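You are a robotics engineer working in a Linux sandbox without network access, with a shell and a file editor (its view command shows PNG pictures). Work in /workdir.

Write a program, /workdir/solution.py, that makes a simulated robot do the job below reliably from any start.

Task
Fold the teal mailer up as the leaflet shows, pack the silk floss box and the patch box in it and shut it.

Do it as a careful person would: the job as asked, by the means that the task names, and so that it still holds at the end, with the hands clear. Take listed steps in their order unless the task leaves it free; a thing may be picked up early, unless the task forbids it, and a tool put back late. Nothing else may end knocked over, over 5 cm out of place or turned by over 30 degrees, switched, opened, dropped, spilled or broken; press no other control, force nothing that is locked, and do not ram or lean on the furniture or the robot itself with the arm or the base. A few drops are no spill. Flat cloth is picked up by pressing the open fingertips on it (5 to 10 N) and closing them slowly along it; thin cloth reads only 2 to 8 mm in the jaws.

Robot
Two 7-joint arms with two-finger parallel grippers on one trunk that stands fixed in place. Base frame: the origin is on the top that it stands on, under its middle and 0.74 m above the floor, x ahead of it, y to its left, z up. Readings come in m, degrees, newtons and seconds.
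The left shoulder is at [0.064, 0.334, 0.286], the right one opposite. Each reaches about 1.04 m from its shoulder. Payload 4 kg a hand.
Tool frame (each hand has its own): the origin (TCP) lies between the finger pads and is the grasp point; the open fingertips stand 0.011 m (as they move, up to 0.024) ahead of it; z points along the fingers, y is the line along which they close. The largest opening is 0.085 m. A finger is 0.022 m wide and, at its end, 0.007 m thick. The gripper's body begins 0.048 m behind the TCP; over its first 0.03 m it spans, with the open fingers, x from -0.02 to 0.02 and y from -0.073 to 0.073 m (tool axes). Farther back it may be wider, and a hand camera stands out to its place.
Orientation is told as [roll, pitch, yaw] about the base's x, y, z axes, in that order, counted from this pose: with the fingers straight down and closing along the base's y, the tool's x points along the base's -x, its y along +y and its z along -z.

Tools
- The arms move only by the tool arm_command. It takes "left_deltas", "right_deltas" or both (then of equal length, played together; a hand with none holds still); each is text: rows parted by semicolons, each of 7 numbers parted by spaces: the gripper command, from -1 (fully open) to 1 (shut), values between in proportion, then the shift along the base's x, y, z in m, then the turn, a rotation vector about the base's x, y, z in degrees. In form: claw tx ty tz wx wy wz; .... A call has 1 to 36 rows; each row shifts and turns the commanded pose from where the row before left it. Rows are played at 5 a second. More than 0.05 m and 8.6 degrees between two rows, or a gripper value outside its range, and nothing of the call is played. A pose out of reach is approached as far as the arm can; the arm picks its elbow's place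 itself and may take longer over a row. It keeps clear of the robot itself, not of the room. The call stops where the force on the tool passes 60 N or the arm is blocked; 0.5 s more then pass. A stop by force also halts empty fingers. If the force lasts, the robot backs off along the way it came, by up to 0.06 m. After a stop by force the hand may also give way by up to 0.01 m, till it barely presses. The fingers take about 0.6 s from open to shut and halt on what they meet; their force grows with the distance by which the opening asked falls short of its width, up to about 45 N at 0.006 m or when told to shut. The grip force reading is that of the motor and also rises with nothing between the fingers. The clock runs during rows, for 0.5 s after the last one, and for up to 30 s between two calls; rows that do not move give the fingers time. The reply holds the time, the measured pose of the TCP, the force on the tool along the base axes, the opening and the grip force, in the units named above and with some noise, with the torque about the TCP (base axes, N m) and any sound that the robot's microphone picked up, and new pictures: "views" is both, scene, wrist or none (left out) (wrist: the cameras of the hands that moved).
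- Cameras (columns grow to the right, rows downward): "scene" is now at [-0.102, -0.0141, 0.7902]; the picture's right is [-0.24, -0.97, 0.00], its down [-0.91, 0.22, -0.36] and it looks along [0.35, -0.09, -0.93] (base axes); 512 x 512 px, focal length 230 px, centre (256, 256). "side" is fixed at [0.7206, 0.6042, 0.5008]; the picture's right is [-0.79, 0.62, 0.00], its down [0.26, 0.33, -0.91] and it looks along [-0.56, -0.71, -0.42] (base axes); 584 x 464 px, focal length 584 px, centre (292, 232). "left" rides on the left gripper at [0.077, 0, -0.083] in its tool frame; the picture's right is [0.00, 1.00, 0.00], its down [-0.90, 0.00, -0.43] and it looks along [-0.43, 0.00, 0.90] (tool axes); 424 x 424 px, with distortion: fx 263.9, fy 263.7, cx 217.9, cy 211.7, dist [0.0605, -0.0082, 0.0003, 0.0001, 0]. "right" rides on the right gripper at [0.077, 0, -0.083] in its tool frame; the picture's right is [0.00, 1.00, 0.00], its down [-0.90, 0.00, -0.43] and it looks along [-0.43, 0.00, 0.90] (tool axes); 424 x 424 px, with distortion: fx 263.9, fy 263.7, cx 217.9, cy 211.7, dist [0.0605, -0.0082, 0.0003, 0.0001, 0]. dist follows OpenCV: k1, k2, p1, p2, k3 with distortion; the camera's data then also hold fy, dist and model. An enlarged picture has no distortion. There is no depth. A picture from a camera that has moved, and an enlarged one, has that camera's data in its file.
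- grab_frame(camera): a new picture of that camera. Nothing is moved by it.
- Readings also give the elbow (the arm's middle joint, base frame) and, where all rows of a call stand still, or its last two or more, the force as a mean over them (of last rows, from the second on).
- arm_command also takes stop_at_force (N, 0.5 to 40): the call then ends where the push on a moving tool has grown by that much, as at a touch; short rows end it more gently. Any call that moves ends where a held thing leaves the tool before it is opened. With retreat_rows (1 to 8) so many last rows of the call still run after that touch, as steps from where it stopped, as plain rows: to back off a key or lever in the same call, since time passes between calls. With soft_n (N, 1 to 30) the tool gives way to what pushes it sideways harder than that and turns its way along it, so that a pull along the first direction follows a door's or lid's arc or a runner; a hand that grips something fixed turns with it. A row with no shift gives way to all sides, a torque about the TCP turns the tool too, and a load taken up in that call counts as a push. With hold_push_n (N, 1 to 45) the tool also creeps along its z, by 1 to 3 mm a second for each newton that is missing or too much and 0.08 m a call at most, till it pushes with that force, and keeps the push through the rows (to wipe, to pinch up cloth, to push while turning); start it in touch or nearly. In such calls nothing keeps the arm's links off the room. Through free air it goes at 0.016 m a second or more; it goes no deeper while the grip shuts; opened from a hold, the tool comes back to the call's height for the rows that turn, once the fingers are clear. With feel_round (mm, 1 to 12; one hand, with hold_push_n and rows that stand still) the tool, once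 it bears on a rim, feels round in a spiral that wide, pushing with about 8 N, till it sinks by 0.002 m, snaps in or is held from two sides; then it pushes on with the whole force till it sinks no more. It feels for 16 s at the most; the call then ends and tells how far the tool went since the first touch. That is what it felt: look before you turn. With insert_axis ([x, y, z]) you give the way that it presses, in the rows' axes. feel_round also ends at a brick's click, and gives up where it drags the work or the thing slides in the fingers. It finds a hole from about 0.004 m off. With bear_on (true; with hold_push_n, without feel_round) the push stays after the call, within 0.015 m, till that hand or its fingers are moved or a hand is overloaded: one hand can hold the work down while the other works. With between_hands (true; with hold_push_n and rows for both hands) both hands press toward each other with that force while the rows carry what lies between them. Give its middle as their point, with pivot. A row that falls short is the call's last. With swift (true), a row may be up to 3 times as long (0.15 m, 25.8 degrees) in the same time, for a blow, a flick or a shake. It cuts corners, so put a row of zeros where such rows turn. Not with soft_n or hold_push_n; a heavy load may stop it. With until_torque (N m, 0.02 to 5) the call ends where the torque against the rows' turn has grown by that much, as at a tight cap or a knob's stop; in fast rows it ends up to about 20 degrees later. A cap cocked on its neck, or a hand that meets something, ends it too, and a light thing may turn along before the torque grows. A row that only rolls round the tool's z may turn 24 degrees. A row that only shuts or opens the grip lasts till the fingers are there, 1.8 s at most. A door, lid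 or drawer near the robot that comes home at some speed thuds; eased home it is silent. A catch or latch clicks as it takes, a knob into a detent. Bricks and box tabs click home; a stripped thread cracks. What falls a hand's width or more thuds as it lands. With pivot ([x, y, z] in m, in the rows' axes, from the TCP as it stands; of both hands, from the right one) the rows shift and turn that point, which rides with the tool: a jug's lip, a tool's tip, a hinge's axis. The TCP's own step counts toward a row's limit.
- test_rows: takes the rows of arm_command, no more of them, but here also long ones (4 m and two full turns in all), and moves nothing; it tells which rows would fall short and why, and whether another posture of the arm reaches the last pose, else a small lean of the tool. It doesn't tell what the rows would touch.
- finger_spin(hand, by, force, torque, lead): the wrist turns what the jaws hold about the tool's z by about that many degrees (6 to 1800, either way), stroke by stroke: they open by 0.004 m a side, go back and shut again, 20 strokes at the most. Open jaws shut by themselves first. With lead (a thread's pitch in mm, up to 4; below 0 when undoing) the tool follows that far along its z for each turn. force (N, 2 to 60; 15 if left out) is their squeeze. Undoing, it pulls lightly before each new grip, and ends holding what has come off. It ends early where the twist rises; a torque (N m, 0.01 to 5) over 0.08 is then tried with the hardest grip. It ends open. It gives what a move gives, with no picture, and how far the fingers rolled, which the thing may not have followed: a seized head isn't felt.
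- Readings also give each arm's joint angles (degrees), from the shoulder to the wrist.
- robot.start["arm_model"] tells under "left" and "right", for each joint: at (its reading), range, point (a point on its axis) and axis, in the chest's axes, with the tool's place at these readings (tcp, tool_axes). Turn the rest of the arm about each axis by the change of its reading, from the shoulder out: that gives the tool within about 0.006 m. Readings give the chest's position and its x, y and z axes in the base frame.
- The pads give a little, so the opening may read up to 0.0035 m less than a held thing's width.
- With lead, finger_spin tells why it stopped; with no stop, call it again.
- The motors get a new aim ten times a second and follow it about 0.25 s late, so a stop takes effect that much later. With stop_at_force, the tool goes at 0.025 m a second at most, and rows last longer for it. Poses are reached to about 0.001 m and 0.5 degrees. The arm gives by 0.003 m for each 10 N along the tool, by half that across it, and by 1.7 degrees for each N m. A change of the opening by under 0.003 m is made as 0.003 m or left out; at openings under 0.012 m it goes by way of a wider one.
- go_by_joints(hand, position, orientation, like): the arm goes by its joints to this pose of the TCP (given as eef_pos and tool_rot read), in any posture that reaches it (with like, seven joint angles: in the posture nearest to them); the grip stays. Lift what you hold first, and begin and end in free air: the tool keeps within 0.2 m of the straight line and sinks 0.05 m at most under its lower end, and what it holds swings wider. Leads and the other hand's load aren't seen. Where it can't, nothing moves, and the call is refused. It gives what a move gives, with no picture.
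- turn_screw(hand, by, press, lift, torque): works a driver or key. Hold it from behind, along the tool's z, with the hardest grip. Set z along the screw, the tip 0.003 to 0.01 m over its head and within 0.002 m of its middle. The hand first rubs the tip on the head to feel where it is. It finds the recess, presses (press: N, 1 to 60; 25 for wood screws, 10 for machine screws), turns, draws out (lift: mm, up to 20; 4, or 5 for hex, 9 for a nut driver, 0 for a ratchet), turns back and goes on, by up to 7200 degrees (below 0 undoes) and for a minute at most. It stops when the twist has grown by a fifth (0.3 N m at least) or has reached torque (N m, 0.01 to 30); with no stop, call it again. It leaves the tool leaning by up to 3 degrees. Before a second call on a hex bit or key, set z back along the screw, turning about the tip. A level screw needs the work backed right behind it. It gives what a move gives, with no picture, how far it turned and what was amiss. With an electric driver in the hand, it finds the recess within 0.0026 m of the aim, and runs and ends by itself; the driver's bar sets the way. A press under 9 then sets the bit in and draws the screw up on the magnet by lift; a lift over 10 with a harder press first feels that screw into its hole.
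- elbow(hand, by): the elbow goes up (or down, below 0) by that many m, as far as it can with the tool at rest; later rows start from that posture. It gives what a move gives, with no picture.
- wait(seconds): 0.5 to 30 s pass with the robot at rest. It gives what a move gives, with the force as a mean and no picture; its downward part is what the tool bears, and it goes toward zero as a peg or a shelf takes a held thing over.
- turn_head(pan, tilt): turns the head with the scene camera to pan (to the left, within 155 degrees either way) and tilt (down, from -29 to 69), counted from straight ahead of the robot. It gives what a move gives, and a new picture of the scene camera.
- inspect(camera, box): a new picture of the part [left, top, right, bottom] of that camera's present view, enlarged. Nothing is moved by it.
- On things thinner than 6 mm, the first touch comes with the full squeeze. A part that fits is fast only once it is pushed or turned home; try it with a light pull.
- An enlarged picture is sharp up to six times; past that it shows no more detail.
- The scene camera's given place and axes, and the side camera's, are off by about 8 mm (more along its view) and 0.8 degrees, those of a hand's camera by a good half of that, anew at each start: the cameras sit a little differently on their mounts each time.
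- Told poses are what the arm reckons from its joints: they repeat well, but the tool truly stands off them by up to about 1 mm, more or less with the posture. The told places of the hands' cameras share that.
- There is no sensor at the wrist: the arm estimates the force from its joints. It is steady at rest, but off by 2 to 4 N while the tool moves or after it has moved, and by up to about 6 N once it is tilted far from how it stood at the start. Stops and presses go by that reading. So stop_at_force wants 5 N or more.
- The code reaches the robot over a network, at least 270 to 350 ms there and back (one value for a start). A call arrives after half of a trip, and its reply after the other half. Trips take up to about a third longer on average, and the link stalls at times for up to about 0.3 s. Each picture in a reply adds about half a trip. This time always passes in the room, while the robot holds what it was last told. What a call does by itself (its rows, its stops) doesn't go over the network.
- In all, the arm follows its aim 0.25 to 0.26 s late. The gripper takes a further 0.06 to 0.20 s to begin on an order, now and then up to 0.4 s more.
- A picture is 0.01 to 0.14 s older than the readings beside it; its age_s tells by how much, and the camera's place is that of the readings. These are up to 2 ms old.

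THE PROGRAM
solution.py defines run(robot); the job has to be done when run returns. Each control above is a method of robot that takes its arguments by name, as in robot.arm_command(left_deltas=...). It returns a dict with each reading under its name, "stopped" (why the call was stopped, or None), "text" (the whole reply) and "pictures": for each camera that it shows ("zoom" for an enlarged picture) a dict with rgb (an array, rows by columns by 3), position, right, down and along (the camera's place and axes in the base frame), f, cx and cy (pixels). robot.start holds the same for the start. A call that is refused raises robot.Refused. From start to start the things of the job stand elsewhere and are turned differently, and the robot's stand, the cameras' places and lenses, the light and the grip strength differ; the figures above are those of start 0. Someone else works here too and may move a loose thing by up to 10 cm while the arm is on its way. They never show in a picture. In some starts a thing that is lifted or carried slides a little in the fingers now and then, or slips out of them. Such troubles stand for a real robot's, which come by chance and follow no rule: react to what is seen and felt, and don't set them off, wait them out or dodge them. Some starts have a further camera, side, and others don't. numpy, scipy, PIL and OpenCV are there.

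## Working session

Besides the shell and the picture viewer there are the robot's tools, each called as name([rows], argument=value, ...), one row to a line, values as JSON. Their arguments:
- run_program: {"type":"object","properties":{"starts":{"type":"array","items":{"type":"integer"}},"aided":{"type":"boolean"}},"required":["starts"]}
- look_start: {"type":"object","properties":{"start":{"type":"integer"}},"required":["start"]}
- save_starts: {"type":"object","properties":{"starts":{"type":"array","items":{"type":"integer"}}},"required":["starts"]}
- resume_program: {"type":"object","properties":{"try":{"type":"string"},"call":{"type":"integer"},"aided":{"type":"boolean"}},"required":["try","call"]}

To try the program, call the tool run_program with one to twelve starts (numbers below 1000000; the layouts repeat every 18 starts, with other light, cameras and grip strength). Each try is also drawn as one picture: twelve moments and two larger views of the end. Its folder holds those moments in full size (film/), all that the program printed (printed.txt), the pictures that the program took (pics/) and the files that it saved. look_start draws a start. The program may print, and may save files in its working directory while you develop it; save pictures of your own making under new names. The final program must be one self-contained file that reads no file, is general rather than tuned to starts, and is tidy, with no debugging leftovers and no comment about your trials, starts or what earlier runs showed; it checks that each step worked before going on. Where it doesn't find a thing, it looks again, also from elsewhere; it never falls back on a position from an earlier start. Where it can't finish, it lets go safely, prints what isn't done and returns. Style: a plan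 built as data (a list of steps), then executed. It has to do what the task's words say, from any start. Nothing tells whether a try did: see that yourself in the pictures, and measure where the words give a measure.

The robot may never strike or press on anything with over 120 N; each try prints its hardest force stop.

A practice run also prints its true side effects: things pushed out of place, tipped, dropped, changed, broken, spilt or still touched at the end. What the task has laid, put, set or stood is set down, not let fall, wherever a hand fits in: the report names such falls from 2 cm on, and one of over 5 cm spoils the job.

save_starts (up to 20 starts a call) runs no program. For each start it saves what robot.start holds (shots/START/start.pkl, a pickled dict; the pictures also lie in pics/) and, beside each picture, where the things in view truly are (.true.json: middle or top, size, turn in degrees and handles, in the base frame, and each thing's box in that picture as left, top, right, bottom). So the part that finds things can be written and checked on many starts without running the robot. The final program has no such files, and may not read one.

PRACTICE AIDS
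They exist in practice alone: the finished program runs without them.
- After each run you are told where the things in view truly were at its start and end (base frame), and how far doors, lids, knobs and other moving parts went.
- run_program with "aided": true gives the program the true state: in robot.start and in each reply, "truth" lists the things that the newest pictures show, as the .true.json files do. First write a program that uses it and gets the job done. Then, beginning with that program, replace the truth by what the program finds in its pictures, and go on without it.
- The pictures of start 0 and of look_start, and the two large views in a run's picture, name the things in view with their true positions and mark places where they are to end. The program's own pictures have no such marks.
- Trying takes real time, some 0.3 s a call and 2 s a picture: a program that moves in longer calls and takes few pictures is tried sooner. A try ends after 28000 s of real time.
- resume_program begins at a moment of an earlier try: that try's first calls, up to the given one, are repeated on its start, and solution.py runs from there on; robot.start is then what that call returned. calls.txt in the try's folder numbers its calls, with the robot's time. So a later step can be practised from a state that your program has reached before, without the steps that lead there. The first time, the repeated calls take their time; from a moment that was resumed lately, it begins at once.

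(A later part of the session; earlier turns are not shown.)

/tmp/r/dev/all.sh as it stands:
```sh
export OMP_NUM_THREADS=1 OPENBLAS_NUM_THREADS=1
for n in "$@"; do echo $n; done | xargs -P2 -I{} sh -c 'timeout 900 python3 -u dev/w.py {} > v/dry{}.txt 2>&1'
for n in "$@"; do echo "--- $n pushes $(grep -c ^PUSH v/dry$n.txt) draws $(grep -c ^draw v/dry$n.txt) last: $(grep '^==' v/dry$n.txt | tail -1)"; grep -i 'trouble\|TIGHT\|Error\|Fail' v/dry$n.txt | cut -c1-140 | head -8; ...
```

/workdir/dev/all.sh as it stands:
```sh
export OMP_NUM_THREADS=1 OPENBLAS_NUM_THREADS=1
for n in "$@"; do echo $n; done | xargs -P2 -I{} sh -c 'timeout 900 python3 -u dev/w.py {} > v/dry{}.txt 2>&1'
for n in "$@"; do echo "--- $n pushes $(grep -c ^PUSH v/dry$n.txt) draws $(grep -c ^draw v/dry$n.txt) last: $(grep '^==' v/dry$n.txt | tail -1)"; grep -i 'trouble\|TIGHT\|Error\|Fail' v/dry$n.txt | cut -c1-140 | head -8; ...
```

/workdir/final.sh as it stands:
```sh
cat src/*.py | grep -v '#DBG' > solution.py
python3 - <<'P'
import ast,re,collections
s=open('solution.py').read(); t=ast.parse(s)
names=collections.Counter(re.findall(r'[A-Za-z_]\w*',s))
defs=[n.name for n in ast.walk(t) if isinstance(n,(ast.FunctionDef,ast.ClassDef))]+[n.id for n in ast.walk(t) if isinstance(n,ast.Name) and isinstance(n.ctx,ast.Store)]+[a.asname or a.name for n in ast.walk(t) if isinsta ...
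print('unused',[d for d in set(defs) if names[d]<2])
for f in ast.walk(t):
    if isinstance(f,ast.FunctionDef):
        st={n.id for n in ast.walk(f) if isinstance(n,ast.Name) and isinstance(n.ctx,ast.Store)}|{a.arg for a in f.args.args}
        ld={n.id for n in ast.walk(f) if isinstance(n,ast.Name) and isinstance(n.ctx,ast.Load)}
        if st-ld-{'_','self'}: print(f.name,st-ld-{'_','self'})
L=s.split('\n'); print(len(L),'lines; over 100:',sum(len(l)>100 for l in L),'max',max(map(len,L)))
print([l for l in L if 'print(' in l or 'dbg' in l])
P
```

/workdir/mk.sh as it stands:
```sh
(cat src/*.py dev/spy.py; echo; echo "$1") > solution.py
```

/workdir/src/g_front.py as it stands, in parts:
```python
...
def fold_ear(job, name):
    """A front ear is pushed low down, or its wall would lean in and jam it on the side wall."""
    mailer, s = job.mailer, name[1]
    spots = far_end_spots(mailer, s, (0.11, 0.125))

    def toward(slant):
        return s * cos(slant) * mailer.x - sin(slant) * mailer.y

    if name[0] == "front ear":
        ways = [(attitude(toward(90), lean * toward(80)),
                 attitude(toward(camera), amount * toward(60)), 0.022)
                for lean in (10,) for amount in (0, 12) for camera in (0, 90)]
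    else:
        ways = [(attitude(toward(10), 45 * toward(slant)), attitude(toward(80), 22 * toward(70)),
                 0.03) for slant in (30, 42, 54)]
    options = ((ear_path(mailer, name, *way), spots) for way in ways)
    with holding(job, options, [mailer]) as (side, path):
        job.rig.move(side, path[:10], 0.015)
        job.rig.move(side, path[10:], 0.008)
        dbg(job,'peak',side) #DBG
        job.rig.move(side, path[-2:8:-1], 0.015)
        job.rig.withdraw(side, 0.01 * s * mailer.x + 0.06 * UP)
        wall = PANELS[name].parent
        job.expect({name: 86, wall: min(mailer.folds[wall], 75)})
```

```bash
cd /workdir && sed -i 's/for lean in (10,) for amount/for lean in (10, 0) for amount/' src/g_front.py && sed -n '/^def ear_path/,$p' src/g_front.py && sh mk.sh "" && timeout 500 sh dev/all.sh 5 3 2>&1 | tail -8 | cut -c1-200; sh final.sh; cp solution.py old/final_111.py
```

```text
def ear_path(mailer, name, first, last, height):
    """The shut fingertips push an ear round, till it nearly lies against its wall.

    They begin at this height, and on the way the hand's attitude goes from `first` to `last`."""
    wall_side, s = 1 if name[0] == "back ear" else -1, name[1]
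    path = []
    for t in np.linspace(mailer.folds[name], 170, 15):
        R = turn(turn_between(first, last) * np.clip(t / 110, 0, 1)) @ first
        up = np.interp(t, (0, 110), (height, 0.03))
        fingers = finger_points(R) + 0.014 * R[:, 2]
        now = mailer.folded({name: t})
        _, upward, inward = now.placings[name][0].T
        lead = (fingers[fingers @ upward * wall_side < 0.043 - up] @ inward).max()
        touch = now.on(name, s * (EAR_X + 0.03), wall_side * (HALF_WIDTH + up), -CARD / 2)
        path.append(tip_at(touch - lead * inward + 0.014 * R[:, 2], R))
    behind = shifted(path[0], 0.008 * wall_side * mailer.y)
    return [shifted(behind, 0.03 * s * mailer.x + 0.05 * UP),
            shifted(behind, 0.03 * s * mailer.x), behind] + path


def fold_ear(job, name):
    """A front ear is pushed low down, or its wall would lean in and jam it on the side wall."""
    mailer, s = job.mailer, name[1]
    spots = far_end_spots(mailer, s, (0.11, 0.125))

    def toward(slant):
        return s * cos(slant) * mailer.x - sin(slant) * mailer.y

    if name[0] == "front ear":
        ways = [(attitude(toward(90), lean * toward(80)),
                 attitude(toward(camera), amount * toward(60)), 0.022)
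                for lean in (10, 0) for amount in (0, 12) for camera in (0, 90)]
    else:
        ways = [(attitude(toward(10), 45 * toward(slant)), attitude(toward(80), 22 * toward(70)),
                 0.03) for slant in (30, 42, 54)]
    options = ((ear_path(mailer, name, *way), spots) for way in ways)
    with holding(job, options, [mailer]) as (side, path):
        job.rig.move(side, path[:10], 0.015)
        job.rig.move(side, path[10:], 0.008)
        dbg(job,'peak',side) #DBG
        job.rig.move(side, path[-2:8:-1], 0.015)
        job.rig.withdraw(side, 0.01 * s * mailer.x + 0.06 * UP)
        wall = PANELS[name].parent
        job.expect({name: 86, wall: min(mailer.folds[wall], 75)})


--- 5 pushes 5 draws 7 last: == shut the lid 318
trouble with the step 'raise a side wall': the hands cannot both reach the mailer
--- 3 pushes 5 draws 7 last: == shut the lid 314
trouble with the step 'raise a side wall': the hands cannot both reach the mailer
unused ['run']
2379 lines; over 100: 0 max 100
['            print(f"trouble with the step \'{step.what}\': {trouble}")', '        print("the mailer is folded, packed and shut")', '        print(f"stopped: {trouble}; not done: {\', \'.join(dict.fromkeys(undone))}")']
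```

run_program(starts=[200,201,202,203,204,205,206,207,208,209,210,211])

```text
start 200: the program ran to its end; ended at 1259 s after 541 calls; force stops 0; side effects: none; picture: runs/111_start200/film.png
truly, at the start (base frame, m): teal mailer middle [0.136, -0.022, 0.002], turned 114.0 degrees; silk floss box middle [0.161, -0.281, 0.008], turned 93.0 degrees; teal mailer inside top [0.132, -0.024, 0.003], turned 114.0 degrees; patch box middle [0.183, 0.352, 0.008], turned 81.0 degrees; teal mailer right front ear middle [0.163, 0.1, 0.002], turned to -0.0 degrees (shut 90.0, open 0.0); teal mailer front wall middle [0.205, 0.009, 0.002], turned to 0.0 degrees (shut 90.0, open 0.0); teal mailer left inner wall middle [0.208, -0.181, 0.002], turned to -0.0 degrees (shut 90.0, open 0.0); teal mailer left front ear middle [0.245, -0.083, 0.002], turned to -0.0 degrees (shut 90.0, open 0.0); teal mailer left wall top middle [0.195, -0.153, 0.002], turned to -0.0 degrees (shut 90.0, open 0.0)
truly, at the end (base frame, m): teal mailer middle [0.192, 0.061, 0.002], turned 63.0 degrees; silk floss box middle [0.192, 0.059, 0.011], turned -118.0 degrees; teal mailer inside top [0.188, 0.063, 0.003], turned 63.0 degrees; patch box middle [0.189, 0.058, 0.027], turned 63.0 degrees; teal mailer right wall top middle [0.229, 0.132, 0.058], turned to 94.2 degrees (shut 90.0, open 0.0); teal mailer right lid wing middle [0.222, 0.122, 0.036], turned to 100.9 degrees (shut 90.0, open 0.0); teal mailer right outer wall middle [0.23, 0.135, 0.03], turned to 89.5 degrees (shut 90.0, open 0.0); teal mailer right inner wall middle [0.227, 0.128, 0.03], turned to 85.1 degrees (shut 90.0, open 0.0); teal mailer right front ear middle [0.253, 0.119, 0.029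], turned to 89.4 degrees (shut 90.0, open 0.0); teal mailer right back ear middle [0.205, 0.144, 0.028], turned to 89.4 degrees (shut 90.0, open 0.0); teal mailer lid middle [0.191, 0.061, 0.056], turned to 91.5 degrees (shut 90.0, open 0.0); teal mailer front wall middle [0.234, 0.039, 0.03], turned to 89.1 degrees (shut 90.0, open 0.0); teal mailer tuck flap middle [0.232, 0.04, 0.029], turned to 88.0 degrees (shut 90.0, open 0.0); teal mailer back wall middle [0.15, 0.082, 0.03], turned to 91.3 degrees (shut 90.0, open 0.0); teal mailer left wall top middle [0.155, -0.01, 0.058], turned to 94.4 degrees (shut 90.0, open 0.0); teal mailer left front ear middle [0.179, -0.023, 0.029], turned to 89.4 degrees (shut 90.0, open 0.0)
truly, parts that move: teal mailer right front ear turns from 90 (shut) to 0 (open) degrees: -0 at the start, -33.8 to 171.9 on the way, 89.4 at the end; teal mailer front wall turns from 90 (shut) to 0 (open) degrees: 0 at the start, 0 to 149.8 on the way, 89.1 at the end; teal mailer left inner wall turns from 90 (shut) to 0 (open) degrees: -0 at the start, -0.9 to 109.1 on the way, 84.9 at the end; teal mailer left front ear turns from 90 (shut) to 0 (open) degrees: -0 at the start, -33.8 to 160.3 on the way, 89.4 at the end; teal mailer left wall top turns from 90 (shut) to 0 (open) degrees: -0 at the start, -0.9 to 94.8 on the way, 94.4 at the end; teal mailer right outer wall turns from 90 (shut) to 0 (open) degrees: -0 at the start, -0 to 90.8 on the way, 89.5 at the end; teal mailer right wall top turns from 90 (shut) to 0 (open) degrees: -0 at the start, -0 to 95.1 on the way, 94.2 at the end; teal mailer right inner wall turns from 90 (shut) to 0 (open) degrees: -0 at the start, -0 to 109.1 on the way, 85.1 at the end
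the mailer is folded, packed and shut

start 201: the program ran to its end; ended at 1411 s after 618 calls; force stops 0; side effects: none; picture: runs/111_start201/film.png
truly, at the start (base frame, m): teal mailer middle [0.117, -0.149, 0.002], turned 154.0 degrees; silk floss box middle [0.142, 0.108, 0.008], turned 77.0 degrees; teal mailer inside top [0.115, -0.153, 0.003], turned 154.0 degrees; patch box middle [0.143, -0.681, 0.008], turned -105.0 degrees; mailer leaflet middle [0.485, -0.28, 0.133], turned -90.0 degrees; ribbon reel middle [0.59, -0.279, 0.531], turned -90.0 degrees; bead pot middle [0.573, 0.09, 0.031], turned -83.0 degrees; ribbon reel middle [0.59, 0.079, 0.531], turned -91.0 degrees; teal mailer left front ear middle [0.24, -0.125, 0.002], turned to -0.0 degrees (shut 90.0, open 0.0); teal mailer left inner wall middle [0.275, -0.224, 0.002], turned to -0.0 degrees (shut 90.0, open 0.0); teal mailer left wall top middle [0.247, -0.211, 0.002], turned to -0.0 degrees (shut 90.0, open 0.0); teal mailer left outer wall middle [0.218, -0.197, 0.002], turned to -0.0 degrees (shut 90.0, open 0.0); sequin pot middle [0.568, 0.21, 0.031], turned -104.0 degrees; teal mailer front wall middle [0.15, -0.081, 0.002], turned to 0.0 degrees (shut 90.0, open 0.0); teal mailer left back ear middle [0.176, -0.259, 0.002], turned to 0.0 degrees (shut 90.0, open 0.0); carded pouch middle [0.531, -0.782, 0.026], turned -87.0 degrees
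truly, at the end (base frame, m): teal mailer middle [0.193, 0.06, 0.002], turned 63.0 degrees; silk floss box middle [0.193, 0.059, 0.011], turned 60.0 degrees; teal mailer inside top [0.189, 0.062, 0.003], turned 63.0 degrees; patch box middle [0.191, 0.059, 0.027], turned 62.0 degrees; teal mailer right wall top middle [0.23, 0.132, 0.058], turned to 94.2 degrees (shut 90.0, open 0.0); teal mailer right lid wing middle [0.223, 0.122, 0.036], turned to 100.9 degrees (shut 90.0, open 0.0); teal mailer right outer wall middle [0.231, 0.135, 0.03], turned to 89.5 degrees (shut 90.0, open 0.0); teal mailer right inner wall middle [0.228, 0.128, 0.03], turned to 85.1 degrees (shut 90.0, open 0.0); teal mailer right back ear middle [0.206, 0.144, 0.028], turned to 89.4 degrees (shut 90.0, open 0.0); teal mailer lid middle [0.193, 0.061, 0.056], turned to 91.5 degrees (shut 90.0, open 0.0); teal mailer front wall middle [0.236, 0.038, 0.03], turned to 89.2 degrees (shut 90.0, open 0.0); teal mailer tuck flap middle [0.233, 0.04, 0.029], turned to 88.0 degrees (shut 90.0, open 0.0); mailer leaflet middle [0.485, -0.28, 0.133], turned -90.0 degrees; teal mailer back wall middle [0.151, 0.082, 0.03], turned to 91.2 degrees (shut 90.0, open 0.0); teal mailer left wall top middle [0.156, -0.011, 0.058], turned to 94.5 degrees (shut 90.0, open 0.0); teal mailer left front ear middle [0.181, -0.023, 0.029], turned to 89.4 degrees (shut 90.0, open 0.0)
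truly, parts that move: teal mailer left front ear turns from 90 (shut) to 0 (open) degrees: -0 at the start, -43.7 to 163.4 on the way, 89.4 at the end; teal mailer left inner wall turns from 90 (shut) to 0 (open) degrees: -0 at the start, -0 to 110.4 on the way, 84.8 at the end; teal mailer left wall top turns from 90 (shut) to 0 (open) degrees: -0 at the start, -0 to 94.8 on the way, 94.5 at the end; teal mailer left outer wall turns from 90 (shut) to 0 (open) degrees: -0 at the start, -0.1 to 90.5 on the way, 89.5 at the end; teal mailer front wall turns from 90 (shut) to 0 (open) degrees: 0 at the start, 0 to 150.5 on the way, 89.2 at the end; teal mailer left back ear turns from 90 (shut) to 0 (open) degrees: 0 at the start, -25.1 to 162.4 on the way, 89.4 at the end; teal mailer right front ear turns from 90 (shut) to 0 (open) degrees: -0 at the start, -43.7 to 171.1 on the way, 89.4 at the end; teal mailer back wall turns from 90 (shut) to 0 (open) degrees: -0 at the start, -0.1 to 146.8 on the way, 91.2 at the end
trouble with the step 'raise a side wall': the hands cannot both reach the mailer
trouble with the step 'pack the patch box': the patch box is not in the hand
the mailer is folded, packed and shut

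start 202: the program ran to its end; ended at 1220 s after 540 calls; force stops 0; side effects: none; picture: runs/111_start202/film.png
truly, at the start (base frame, m): teal mailer middle [0.166, -0.089, 0.002], turned 97.0 degrees; silk floss box middle [0.177, -0.412, 0.008], turned -105.0 degrees; teal mailer inside top [0.162, -0.09, 0.003], turned 97.0 degrees; patch box middle [0.168, 0.343, 0.008], turned -126.0 degrees; teal mailer right front ear middle [0.227, 0.02, 0.002], turned to -0.0 degrees (shut 90.0, open 0.0); teal mailer front wall middle [0.241, -0.08, 0.002], turned to 0.0 degrees (shut 90.0, open 0.0); teal mailer left front ear middle [0.253, -0.179, 0.002], turned to -0.0 degrees (shut 90.0, open 0.0); teal mailer right outer wall middle [0.152, 0.022, 0.002], turned to -0.0 degrees (shut 90.0, open 0.0); teal mailer right wall top middle [0.148, 0.054, 0.002], turned to -0.0 degrees (shut 90.0, open 0.0); teal mailer right inner wall middle [0.144, 0.084, 0.002], turned to -0.0 degrees (shut 90.0, open 0.0); teal mailer left outer wall middle [0.18, -0.2, 0.002], turned to -0.0 degrees (shut 90.0, open 0.0); teal mailer left wall top middle [0.184, -0.232, 0.002], turned to -0.0 degrees (shut 90.0, open 0.0); teal mailer right back ear middle [0.08, 0.001, 0.002], turned to 0.0 degrees (shut 90.0, open 0.0); teal mailer back wall middle [0.091, -0.099, 0.002], turned to -0.0 degrees (shut 90.0, open 0.0); teal mailer left inner wall middle [0.188, -0.263, 0.002], turned to -0.0 degrees (shut 90.0, open 0.0); teal mailer left back ear middle [0.105, -0.198, 0.002], turned to 0.0 degrees (shut 90.0, open 0.0)
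truly, at the end (base frame, m): teal mailer middle [0.191, 0.061, 0.002], turned 63.0 degrees; silk floss box middle [0.189, 0.061, 0.011], turned 61.0 degrees; teal mailer inside top [0.188, 0.063, 0.003], turned 63.0 degrees; patch box middle [0.19, 0.065, 0.027], turned 62.0 degrees; teal mailer right wall top middle [0.228, 0.133, 0.058], turned to 94.1 degrees (shut 90.0, open 0.0); teal mailer right lid wing middle [0.221, 0.123, 0.036], turned to 100.9 degrees (shut 90.0, open 0.0); teal mailer right outer wall middle [0.229, 0.136, 0.03], turned to 89.5 degrees (shut 90.0, open 0.0); teal mailer right inner wall middle [0.226, 0.129, 0.03], turned to 85.1 degrees (shut 90.0, open 0.0); teal mailer right front ear middle [0.252, 0.12, 0.029], turned to 89.4 degrees (shut 90.0, open 0.0); teal mailer lid middle [0.191, 0.062, 0.056], turned to 91.5 degrees (shut 90.0, open 0.0); teal mailer right back ear middle [0.204, 0.145, 0.028], turned to 89.4 degrees (shut 90.0, open 0.0); teal mailer front wall middle [0.234, 0.039, 0.03], turned to 89.2 degrees (shut 90.0, open 0.0); teal mailer tuck flap middle [0.231, 0.041, 0.029], turned to 88.0 degrees (shut 90.0, open 0.0); teal mailer back wall middle [0.15, 0.083, 0.03], turned to 91.3 degrees (shut 90.0, open 0.0); teal mailer left wall top middle [0.154, -0.01, 0.058], turned to 94.1 degrees (shut 90.0, open 0.0); teal mailer left front ear middle [0.179, -0.022, 0.029], turned to 89.4 degrees (shut 90.0, open 0.0)
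truly, parts that move: teal mailer right front ear turns from 90 (shut) to 0 (open) degrees: -0 at the start, -43.7 to 169.3 on the way, 89.4 at the end; teal mailer front wall turns from 90 (shut) to 0 (open) degrees: 0 at the start, 0 to 150.5 on the way, 89.2 at the end; teal mailer left front ear turns from 90 (shut) to 0 (open) degrees: -0 at the start, -43.7 to 162.6 on the way, 89.4 at the end; teal mailer right outer wall turns from 90 (shut) to 0 (open) degrees: -0 at the start, -0.1 to 90.5 on the way, 89.5 at the end; teal mailer right wall top turns from 90 (shut) to 0 (open) degrees: -0 at the start, -0 to 95.3 on the way, 94.1 at the end; teal mailer right inner wall turns from 90 (shut) to 0 (open) degrees: -0 at the start, -0 to 109.1 on the way, 85.1 at the end; teal mailer left outer wall turns from 90 (shut) to 0 (open) degrees: -0 at the start, -0.1 to 90.5 on the way, 89.5 at the end; teal mailer left wall top turns from 90 (shut) to 0 (open) degrees: -0 at the start, -0.9 to 94.8 on the way, 94.1 at the end
the mailer is folded, packed and shut

start 203: the program ran to its end; ended at 1402 s after 603 calls; force stops 0; side effects: none; picture: runs/111_start203/film.png
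truly, at the start (base frame, m): teal mailer middle [0.117, 0.184, 0.002], turned 10.0 degrees; silk floss box middle [0.107, 0.622, 0.008], turned 160.0 degrees; teal mailer inside top [0.116, 0.188, 0.003], turned 10.0 degrees; patch box middle [0.063, -0.111, 0.008], turned 91.0 degrees; mailer leaflet middle [0.489, 0.185, 0.133], turned -88.0 degrees; teal mailer right inner wall middle [0.289, 0.213, 0.002], turned to -0.0 degrees (shut 90.0, open 0.0); ribbon reel middle [0.59, 0.029, 0.531], turned -96.0 degrees; teal mailer right front ear middle [0.229, 0.127, 0.002], turned to -0.0 degrees (shut 90.0, open 0.0); teal mailer right wall top middle [0.259, 0.208, 0.002], turned to -0.0 degrees (shut 90.0, open 0.0); ribbon reel middle [0.59, 0.221, 0.531], turned -90.0 degrees; teal mailer right outer wall middle [0.228, 0.203, 0.002], turned to -0.0 degrees (shut 90.0, open 0.0); teal mailer right back ear middle [0.204, 0.274, 0.002], turned to 0.0 degrees (shut 90.0, open 0.0); teal mailer front wall middle [0.13, 0.109, 0.002], turned to 0.0 degrees (shut 90.0, open 0.0); teal mailer tuck flap middle [0.08, 0.402, 0.002], turned to -0.0 degrees (shut 90.0, open 0.0); carded pouch middle [0.531, -0.282, 0.026], turned -87.0 degrees; teal mailer right lid wing middle [0.183, 0.348, 0.002], turned to 0.0 degrees (shut 90.0, open 0.0)
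truly, at the end (base frame, m): teal mailer middle [0.192, -0.061, 0.002], turned 117.0 degrees; silk floss box middle [0.192, -0.06, 0.011], turned -61.0 degrees; teal mailer inside top [0.188, -0.063, 0.003], turned 117.0 degrees; patch box middle [0.19, -0.062, 0.027], turned 118.0 degrees; teal mailer left wall top middle [0.228, -0.132, 0.058], turned to 94.8 degrees (shut 90.0, open 0.0); teal mailer left lid wing middle [0.221, -0.122, 0.036], turned to 101.0 degrees (shut 90.0, open 0.0); teal mailer left outer wall middle [0.229, -0.135, 0.03], turned to 89.5 degrees (shut 90.0, open 0.0); teal mailer left inner wall middle [0.226, -0.129, 0.03], turned to 84.5 degrees (shut 90.0, open 0.0); teal mailer left front ear middle [0.252, -0.12, 0.029], turned to 89.4 degrees (shut 90.0, open 0.0); teal mailer lid middle [0.191, -0.061, 0.056], turned to 91.5 degrees (shut 90.0, open 0.0); teal mailer left back ear middle [0.204, -0.144, 0.028], turned to 89.4 degrees (shut 90.0, open 0.0); mailer leaflet middle [0.489, 0.185, 0.133], turned -88.0 degrees; teal mailer front wall middle [0.234, -0.039, 0.03], turned to 89.1 degrees (shut 90.0, open 0.0); teal mailer tuck flap middle [0.232, -0.04, 0.029], turned to 88.0 degrees (shut 90.0, open 0.0); teal mailer back wall middle [0.15, -0.082, 0.03], turned to 91.3 degrees (shut 90.0, open 0.0); teal mailer right wall top middle [0.155, 0.011, 0.058], turned to 94.5 degrees (shut 90.0, open 0.0)
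truly, parts that move: teal mailer right inner wall turns from 90 (shut) to 0 (open) degrees: -0 at the start, -0 to 108.9 on the way, 84.7 at the end; teal mailer right front ear turns from 90 (shut) to 0 (open) degrees: -0 at the start, -34.2 to 161.9 on the way, 89.4 at the end; teal mailer right wall top turns from 90 (shut) to 0 (open) degrees: -0 at the start, -0 to 94.9 on the way, 94.5 at the end; teal mailer right outer wall turns from 90 (shut) to 0 (open) degrees: -0 at the start, -0.1 to 90.5 on the way, 89.5 at the end; teal mailer right back ear turns from 90 (shut) to 0 (open) degrees: 0 at the start, -24.3 to 162.2 on the way, 89.4 at the end; teal mailer front wall turns from 90 (shut) to 0 (open) degrees: 0 at the start, 0 to 149.9 on the way, 89.1 at the end; teal mailer tuck flap turns from 90 (shut) to 0 (open) degrees: -0 at the start, -0 to 114 on the way, 88 at the end; teal mailer right lid wing turns from 90 (shut) to 0 (open) degrees: 0 at the start, 0 to 172 on the way, 100.9 at the end
trouble with the step 'raise a side wall': the hands cannot both reach the mailer
the mailer is folded, packed and shut

start 204: the program ran to its end; ended at 1400 s after 591 calls; force stops 0; side effects: none; picture: runs/111_start204/film.png
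truly, at the start (base frame, m): teal mailer middle [0.176, 0.178, 0.002], turned 133.0 degrees; silk floss box middle [0.122, -0.128, 0.008], turned -51.0 degrees; teal mailer inside top [0.173, 0.175, 0.003], turned 133.0 degrees; patch box middle [0.21, 0.39, 0.008], turned -179.0 degrees; teal mailer left inner wall middle [0.294, 0.049, 0.002], turned to -0.0 degrees (shut 90.0, open 0.0); teal mailer left wall top middle [0.273, 0.072, 0.002], turned to -0.0 degrees (shut 90.0, open 0.0); teal mailer left outer wall middle [0.251, 0.095, 0.002], turned to -0.0 degrees (shut 90.0, open 0.0); teal mailer left front ear middle [0.298, 0.154, 0.002], turned to -0.0 degrees (shut 90.0, open 0.0); teal mailer left back ear middle [0.189, 0.054, 0.002], turned to 0.0 degrees (shut 90.0, open 0.0); teal mailer left lid wing middle [0.127, 0.008, 0.002], turned to 0.0 degrees (shut 90.0, open 0.0); teal mailer front wall middle [0.231, 0.229, 0.002], turned to 0.0 degrees (shut 90.0, open 0.0); teal mailer back wall middle [0.12, 0.127, 0.002], turned to -0.0 degrees (shut 90.0, open 0.0); teal mailer lid middle [0.065, 0.076, 0.002], turned to -0.0 degrees (shut 90.0, open 0.0); teal mailer right front ear middle [0.163, 0.302, 0.002], turned to -0.0 degrees (shut 90.0, open 0.0)
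truly, at the end (base frame, m): teal mailer middle [0.193, 0.061, 0.002], turned 63.0 degrees; silk floss box middle [0.194, 0.06, 0.011], turned 60.0 degrees; teal mailer inside top [0.189, 0.062, 0.003], turned 63.0 degrees; patch box middle [0.191, 0.061, 0.027], turned -118.0 degrees; teal mailer right wall top middle [0.229, 0.132, 0.058], turned to 94.2 degrees (shut 90.0, open 0.0); teal mailer right lid wing middle [0.222, 0.122, 0.036], turned to 101.1 degrees (shut 90.0, open 0.0); teal mailer right outer wall middle [0.231, 0.135, 0.03], turned to 89.5 degrees (shut 90.0, open 0.0); teal mailer right inner wall middle [0.228, 0.129, 0.03], turned to 85.0 degrees (shut 90.0, open 0.0); teal mailer right front ear middle [0.254, 0.119, 0.029], turned to 89.4 degrees (shut 90.0, open 0.0); teal mailer right back ear middle [0.206, 0.144, 0.028], turned to 89.4 degrees (shut 90.0, open 0.0); teal mailer lid middle [0.192, 0.061, 0.056], turned to 91.5 degrees (shut 90.0, open 0.0); teal mailer front wall middle [0.235, 0.039, 0.03], turned to 89.2 degrees (shut 90.0, open 0.0); teal mailer tuck flap middle [0.233, 0.04, 0.029], turned to 88.0 degrees (shut 90.0, open 0.0); teal mailer back wall middle [0.151, 0.082, 0.03], turned to 91.2 degrees (shut 90.0, open 0.0); teal mailer left wall top middle [0.156, -0.011, 0.058], turned to 94.1 degrees (shut 90.0, open 0.0); teal mailer left front ear middle [0.181, -0.023, 0.029], turned to 89.4 degrees (shut 90.0, open 0.0)
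truly, parts that move: teal mailer left inner wall turns from 90 (shut) to 0 (open) degrees: -0 at the start, -0.1 to 108.8 on the way, 85.1 at the end; teal mailer left wall top turns from 90 (shut) to 0 (open) degrees: -0 at the start, -0.9 to 94.9 on the way, 94.1 at the end; teal mailer left outer wall turns from 90 (shut) to 0 (open) degrees: -0 at the start, -0.1 to 90.5 on the way, 89.5 at the end; teal mailer left front ear turns from 90 (shut) to 0 (open) degrees: -0 at the start, -45.2 to 162.7 on the way, 89.4 at the end; teal mailer left back ear turns from 90 (shut) to 0 (open) degrees: 0 at the start, -21.7 to 165 on the way, 89.4 at the end; teal mailer left lid wing turns from 90 (shut) to 0 (open) degrees: 0 at the start, 0 to 172 on the way, 101.1 at the end; teal mailer front wall turns from 90 (shut) to 0 (open) degrees: 0 at the start, 0 to 150.9 on the way, 89.2 at the end; teal mailer back wall turns from 90 (shut) to 0 (open) degrees: -0 at the start, -0.1 to 145.6 on the way, 91.2 at the end
the mailer is folded, packed and shut

start 205: the program ran to its end; ended at 1382 s after 585 calls; force stops 0; side effects: none; picture: runs/111_start205/film.png
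truly, at the start (base frame, m): teal mailer middle [0.111, -0.161, 0.002], turned 72.0 degrees; silk floss box middle [0.073, 0.225, 0.008], turned 5.0 degrees; teal mailer inside top [0.107, -0.159, 0.003], turned 72.0 degrees; patch box middle [0.114, -0.582, 0.008], turned -88.0 degrees; ribbon reel middle [0.59, -0.179, 0.531], turned -90.0 degrees; mailer leaflet middle [0.507, -0.281, 0.133], turned -88.0 degrees; ribbon reel middle [0.59, 0.179, 0.531], turned -91.0 degrees; teal mailer right front ear middle [0.213, -0.088, 0.002], turned to -0.0 degrees (shut 90.0, open 0.0); bead pot middle [0.573, 0.19, 0.031], turned -83.0 degrees; teal mailer front wall middle [0.183, -0.184, 0.002], turned to 0.0 degrees (shut 90.0, open 0.0); teal mailer right inner wall middle [0.164, 0.006, 0.002], turned to -0.0 degrees (shut 90.0, open 0.0); teal mailer right wall top middle [0.155, -0.023, 0.002], turned to -0.0 degrees (shut 90.0, open 0.0); teal mailer right outer wall middle [0.145, -0.054, 0.002], turned to -0.0 degrees (shut 90.0, open 0.0)
truly, at the end (base frame, m): teal mailer middle [0.188, -0.059, 0.002], turned 123.0 degrees; silk floss box middle [0.188, -0.059, 0.011], turned -61.0 degrees; teal mailer inside top [0.185, -0.061, 0.003], turned 123.0 degrees; patch box middle [0.187, -0.061, 0.027], turned 122.0 degrees; teal mailer left wall top middle [0.231, -0.127, 0.058], turned to 94.2 degrees (shut 90.0, open 0.0); teal mailer left lid wing middle [0.223, -0.117, 0.036], turned to 100.9 degrees (shut 90.0, open 0.0); teal mailer left outer wall middle [0.233, -0.129, 0.03], turned to 89.5 degrees (shut 90.0, open 0.0); teal mailer left inner wall middle [0.229, -0.123, 0.03], turned to 85.1 degrees (shut 90.0, open 0.0); teal mailer left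 front ear middle [0.254, -0.112, 0.029], turned to 89.4 degrees (shut 90.0, open 0.0); teal mailer left back ear middle [0.209, -0.141, 0.028], turned to 89.4 degrees (shut 90.0, open 0.0); teal mailer lid middle [0.188, -0.059, 0.056], turned to 91.5 degrees (shut 90.0, open 0.0); teal mailer back wall middle [0.148, -0.084, 0.03], turned to 91.3 degrees (shut 90.0, open 0.0); teal mailer front wall middle [0.228, -0.033, 0.03], turned to 89.1 degrees (shut 90.0, open 0.0); teal mailer tuck flap middle [0.226, -0.035, 0.029], turned to 88.0 degrees (shut 90.0, open 0.0); teal mailer right wall top middle [0.145, 0.009, 0.058], turned to 94.3 degrees (shut 90.0, open 0.0); mailer leaflet middle [0.507, -0.281, 0.133], turned -88.0 degrees
truly, parts that move: teal mailer right front ear turns from 90 (shut) to 0 (open) degrees: -0 at the start, -27.8 to 164.2 on the way, 89.4 at the end; teal mailer front wall turns from 90 (shut) to 0 (open) degrees: 0 at the start, 0 to 148.4 on the way, 89.1 at the end; teal mailer right inner wall turns from 90 (shut) to 0 (open) degrees: -0 at the start, -0 to 109 on the way, 84.9 at the end; teal mailer right wall top turns from 90 (shut) to 0 (open) degrees: -0 at the start, -0.9 to 94.8 on the way, 94.3 at the end; teal mailer right outer wall turns from 90 (shut) to 0 (open) degrees: -0 at the start, -0.1 to 90.8 on the way, 89.5 at the end; teal mailer right back ear turns from 90 (shut) to 0 (open) degrees: 0 at the start, -22.7 to 162.4 on the way, 89.4 at the end; teal mailer left front ear turns from 90 (shut) to 0 (open) degrees: -0 at the start, -27.8 to 171.4 on the way, 89.4 at the end; teal mailer back wall turns from 90 (shut) to 0 (open) degrees: -0 at the start, -0 to 145.9 on the way, 91.3 at the end
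the mailer is folded, packed and shut

start 206: the program ran to its end; ended at 1298 s after 564 calls; force stops 0; side effects: none; picture: runs/111_start206/film.png
truly, at the start (base frame, m): teal mailer middle [0.138, 0.092, 0.002], turned -77.0 degrees; silk floss box middle [0.177, 0.37, 0.008], turned -110.0 degrees; teal mailer inside top [0.142, 0.093, 0.003], turned -77.0 degrees; patch box middle [0.093, -0.195, 0.008], turned -135.0 degrees; sequin pot middle [0.568, 0.61, 0.031], turned -104.0 degrees; mailer leaflet middle [0.47, 0.185, 0.133], turned -76.0 degrees; bead pot middle [0.573, 0.49, 0.031], turned -83.0 degrees; bead pot middle [0.577, 0.72, 0.031], turned -85.0 degrees; ribbon reel middle [0.59, 0.121, 0.531], turned -90.0 degrees; teal mailer right lid wing middle [0.305, 0.034, 0.002], turned to 0.0 degrees (shut 90.0, open 0.0); teal mailer tuck flap middle [0.354, 0.14, 0.002], turned to -0.0 degrees (shut 90.0, open 0.0); teal mailer lid middle [0.285, 0.124, 0.002], turned to -0.0 degrees (shut 90.0, open 0.0); teal mailer right back ear middle [0.232, 0.01, 0.002], turned to 0.0 degrees (shut 90.0, open 0.0); ribbon reel middle [0.59, 0.682, 0.531], turned -86.0 degrees; teal mailer back wall middle [0.212, 0.108, 0.002], turned to -0.0 degrees (shut 90.0, open 0.0); ribbon reel middle [0.59, 0.479, 0.531], turned -91.0 degrees
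truly, at the end (base frame, m): teal mailer middle [0.19, 0.06, 0.002], turned 61.0 degrees; silk floss box middle [0.191, 0.06, 0.011], turned -121.0 degrees; teal mailer inside top [0.186, 0.062, 0.003], turned 61.0 degrees; patch box middle [0.189, 0.062, 0.027], turned 62.0 degrees; teal mailer right wall top middle [0.228, 0.13, 0.058], turned to 94.6 degrees (shut 90.0, open 0.0); teal mailer right lid wing middle [0.221, 0.121, 0.036], turned to 100.9 degrees (shut 90.0, open 0.0); teal mailer right outer wall middle [0.23, 0.133, 0.03], turned to 89.5 degrees (shut 90.0, open 0.0); teal mailer right inner wall middle [0.226, 0.127, 0.03], turned to 84.7 degrees (shut 90.0, open 0.0); teal mailer right front ear middle [0.252, 0.117, 0.029], turned to 89.4 degrees (shut 90.0, open 0.0); teal mailer right back ear middle [0.205, 0.143, 0.028], turned to 89.4 degrees (shut 90.0, open 0.0); teal mailer lid middle [0.189, 0.06, 0.056], turned to 91.5 degrees (shut 90.0, open 0.0); mailer leaflet middle [0.47, 0.185, 0.133], turned -76.0 degrees; teal mailer front wall middle [0.232, 0.037, 0.03], turned to 89.2 degrees (shut 90.0, open 0.0); teal mailer tuck flap middle [0.229, 0.039, 0.029], turned to 88.0 degrees (shut 90.0, open 0.0); teal mailer back wall middle [0.149, 0.083, 0.03], turned to 91.2 degrees (shut 90.0, open 0.0); teal mailer left wall top middle [0.151, -0.01, 0.058], turned to 94.3 degrees (shut 90.0, open 0.0)
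truly, parts that move: teal mailer right lid wing turns from 90 (shut) to 0 (open) degrees: 0 at the start, 0 to 172 on the way, 100.9 at the end; teal mailer tuck flap turns from 90 (shut) to 0 (open) degrees: -0 at the start, -0 to 113.6 on the way, 88 at the end; teal mailer lid turns from 90 (shut) to 0 (open) degrees: -0 at the start, -72.2 to 91.5 on the way, 91.5 at the end; teal mailer right back ear turns from 90 (shut) to 0 (open) degrees: 0 at the start, -22.8 to 163.5 on the way, 89.4 at the end; teal mailer back wall turns from 90 (shut) to 0 (open) degrees: -0 at the start, -0.1 to 146 on the way, 91.2 at the end; teal mailer left lid wing turns from 90 (shut) to 0 (open) degrees: 0 at the start, 0 to 172 on the way, 101 at the end; teal mailer right outer wall turns from 90 (shut) to 0 (open) degrees: -0 at the start, -0.1 to 90.6 on the way, 89.5 at the end; teal mailer right wall top turns from 90 (shut) to 0 (open) degrees: -0 at the start, -0.1 to 95.1 on the way, 94.6 at the end
trouble with the step 'lift the front wall': the hands cannot both reach the mailer
trouble with the step 'raise a side wall': the hands cannot both reach the mailer
the mailer is folded, packed and shut

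start 207: the program ran to its end; ended at 1330 s after 581 calls; force stops 0; side effects: none; picture: runs/111_start207/film.png
truly, at the start (base frame, m): teal mailer middle [0.107, 0.148, 0.002], turned -175.0 degrees; silk floss box middle [0.166, -0.272, 0.008], turned -117.0 degrees; teal mailer inside top [0.107, 0.144, 0.003], turned -175.0 degrees; patch box middle [0.184, 0.39, 0.008], turned -107.0 degrees; teal mailer left inner wall middle [0.281, 0.162, 0.002], turned to -0.0 degrees (shut 90.0, open 0.0); teal mailer left lid wing middle [0.211, 0.006, 0.002], turned to 0.0 degrees (shut 90.0, open 0.0); teal mailer left back ear middle [0.213, 0.082, 0.002], turned to 0.0 degrees (shut 90.0, open 0.0); teal mailer left wall top middle [0.25, 0.159, 0.002], turned to -0.0 degrees (shut 90.0, open 0.0); teal mailer left outer wall middle [0.219, 0.157, 0.002], turned to -0.0 degrees (shut 90.0, open 0.0); teal mailer lid middle [0.119, -0.002, 0.002], turned to -0.0 degrees (shut 90.0, open 0.0); teal mailer left front ear middle [0.201, 0.23, 0.002], turned to -0.0 degrees (shut 90.0, open 0.0); teal mailer back wall middle [0.113, 0.072, 0.002], turned to -0.0 degrees (shut 90.0, open 0.0); teal mailer tuck flap middle [0.125, -0.072, 0.002], turned to -0.0 degrees (shut 90.0, open 0.0); teal mailer front wall middle [0.101, 0.223, 0.002], turned to 0.0 degrees (shut 90.0, open 0.0)
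truly, at the end (base frame, m): teal mailer middle [0.19, 0.062, 0.002], turned 63.0 degrees; silk floss box middle [0.192, 0.063, 0.011], turned -118.0 degrees; teal mailer inside top [0.187, 0.064, 0.003], turned 63.0 degrees; patch box middle [0.187, 0.062, 0.027], turned -117.0 degrees; teal mailer right wall top middle [0.227, 0.133, 0.058], turned to 94.5 degrees (shut 90.0, open 0.0); teal mailer right lid wing middle [0.22, 0.123, 0.036], turned to 100.9 degrees (shut 90.0, open 0.0); teal mailer right outer wall middle [0.228, 0.136, 0.03], turned to 89.5 degrees (shut 90.0, open 0.0); teal mailer right inner wall middle [0.225, 0.13, 0.03], turned to 84.8 degrees (shut 90.0, open 0.0); teal mailer right front ear middle [0.251, 0.121, 0.029], turned to 89.4 degrees (shut 90.0, open 0.0); teal mailer right back ear middle [0.203, 0.145, 0.028], turned to 89.4 degrees (shut 90.0, open 0.0); teal mailer lid middle [0.19, 0.062, 0.056], turned to 91.5 degrees (shut 90.0, open 0.0); teal mailer front wall middle [0.233, 0.04, 0.03], turned to 89.2 degrees (shut 90.0, open 0.0); teal mailer tuck flap middle [0.23, 0.041, 0.029], turned to 88.0 degrees (shut 90.0, open 0.0); teal mailer back wall middle [0.149, 0.083, 0.03], turned to 91.3 degrees (shut 90.0, open 0.0); teal mailer left wall top middle [0.154, -0.01, 0.058], turned to 94.4 degrees (shut 90.0, open 0.0); teal mailer left front ear middle [0.178, -0.022, 0.029], turned to 89.4 degrees (shut 90.0, open 0.0)
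truly, parts that move: teal mailer left inner wall turns from 90 (shut) to 0 (open) degrees: -0 at the start, -0 to 108.7 on the way, 84.9 at the end; teal mailer left lid wing turns from 90 (shut) to 0 (open) degrees: 0 at the start, 0 to 172 on the way, 100.9 at the end; teal mailer left back ear turns from 90 (shut) to 0 (open) degrees: 0 at the start, -24.5 to 164.6 on the way, 89.4 at the end; teal mailer left wall top turns from 90 (shut) to 0 (open) degrees: -0 at the start, -0 to 94.9 on the way, 94.4 at the end; teal mailer left outer wall turns from 90 (shut) to 0 (open) degrees: -0 at the start, -0.1 to 90.5 on the way, 89.5 at the end; teal mailer lid turns from 90 (shut) to 0 (open) degrees: -0 at the start, -71.4 to 91.5 on the way, 91.5 at the end; teal mailer left front ear turns from 90 (shut) to 0 (open) degrees: -0 at the start, -45.2 to 161.9 on the way, 89.4 at the end; teal mailer back wall turns from 90 (shut) to 0 (open) degrees: -0 at the start, -0.2 to 146.6 on the way, 91.3 at the end
trouble with the step 'pack the silk floss box': the silk floss box is not in the hand
the mailer is folded, packed and shut

start 208: the program ran to its end; ended at 1355 s after 554 calls; force stops 0; side effects: none; picture: runs/111_start208/film.png
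truly, at the start (base frame, m): teal mailer middle [0.195, -0.257, 0.002], turned 112.0 degrees; silk floss box middle [0.138, -0.594, 0.008], turned 169.0 degrees; teal mailer inside top [0.191, -0.259, 0.003], turned 112.0 degrees; patch box middle [0.246, -0.01, 0.008], turned 79.0 degrees; teal mailer right front ear middle [0.225, -0.136, 0.002], turned to -0.0 degrees (shut 90.0, open 0.0); teal mailer front wall middle [0.265, -0.229, 0.002], turned to 0.0 degrees (shut 90.0, open 0.0); teal mailer right wall top middle [0.14, -0.124, 0.002], turned to -0.0 degrees (shut 90.0, open 0.0); teal mailer right outer wall middle [0.152, -0.154, 0.002], turned to -0.0 degrees (shut 90.0, open 0.0); teal mailer right inner wall middle [0.128, -0.096, 0.002], turned to -0.0 degrees (shut 90.0, open 0.0); teal mailer left front ear middle [0.302, -0.322, 0.002], turned to -0.0 degrees (shut 90.0, open 0.0); teal mailer right back ear middle [0.088, -0.193, 0.002], turned to 0.0 degrees (shut 90.0, open 0.0); teal mailer left lid wing middle [0.091, -0.4, 0.002], turned to 0.0 degrees (shut 90.0, open 0.0); teal mailer left outer wall middle [0.237, -0.361, 0.002], turned to -0.0 degrees (shut 90.0, open 0.0); teal mailer back wall middle [0.124, -0.287, 0.002], turned to -0.0 degrees (shut 90.0, open 0.0)
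truly, at the end (base frame, m): teal mailer middle [0.193, 0.06, 0.002], turned 64.0 degrees; silk floss box middle [0.195, 0.06, 0.011], turned -119.0 degrees; teal mailer inside top [0.19, 0.062, 0.003], turned 64.0 degrees; patch box middle [0.193, 0.061, 0.027], turned -117.0 degrees; teal mailer right wall top middle [0.229, 0.132, 0.058], turned to 94.4 degrees (shut 90.0, open 0.0); teal mailer right lid wing middle [0.222, 0.122, 0.036], turned to 101.0 degrees (shut 90.0, open 0.0); teal mailer right outer wall middle [0.231, 0.135, 0.03], turned to 89.5 degrees (shut 90.0, open 0.0); teal mailer right inner wall middle [0.227, 0.129, 0.03], turned to 84.9 degrees (shut 90.0, open 0.0); teal mailer right front ear middle [0.254, 0.12, 0.029], turned to 89.4 degrees (shut 90.0, open 0.0); teal mailer right back ear middle [0.205, 0.144, 0.028], turned to 89.4 degrees (shut 90.0, open 0.0); teal mailer lid middle [0.193, 0.061, 0.056], turned to 91.5 degrees (shut 90.0, open 0.0); teal mailer front wall middle [0.236, 0.039, 0.03], turned to 89.1 degrees (shut 90.0, open 0.0); teal mailer tuck flap middle [0.234, 0.04, 0.029], turned to 88.0 degrees (shut 90.0, open 0.0); teal mailer back wall middle [0.151, 0.081, 0.03], turned to 91.3 degrees (shut 90.0, open 0.0); teal mailer left wall top middle [0.158, -0.011, 0.058], turned to 94.4 degrees (shut 90.0, open 0.0); teal mailer left front ear middle [0.182, -0.024, 0.029], turned to 89.4 degrees (shut 90.0, open 0.0)
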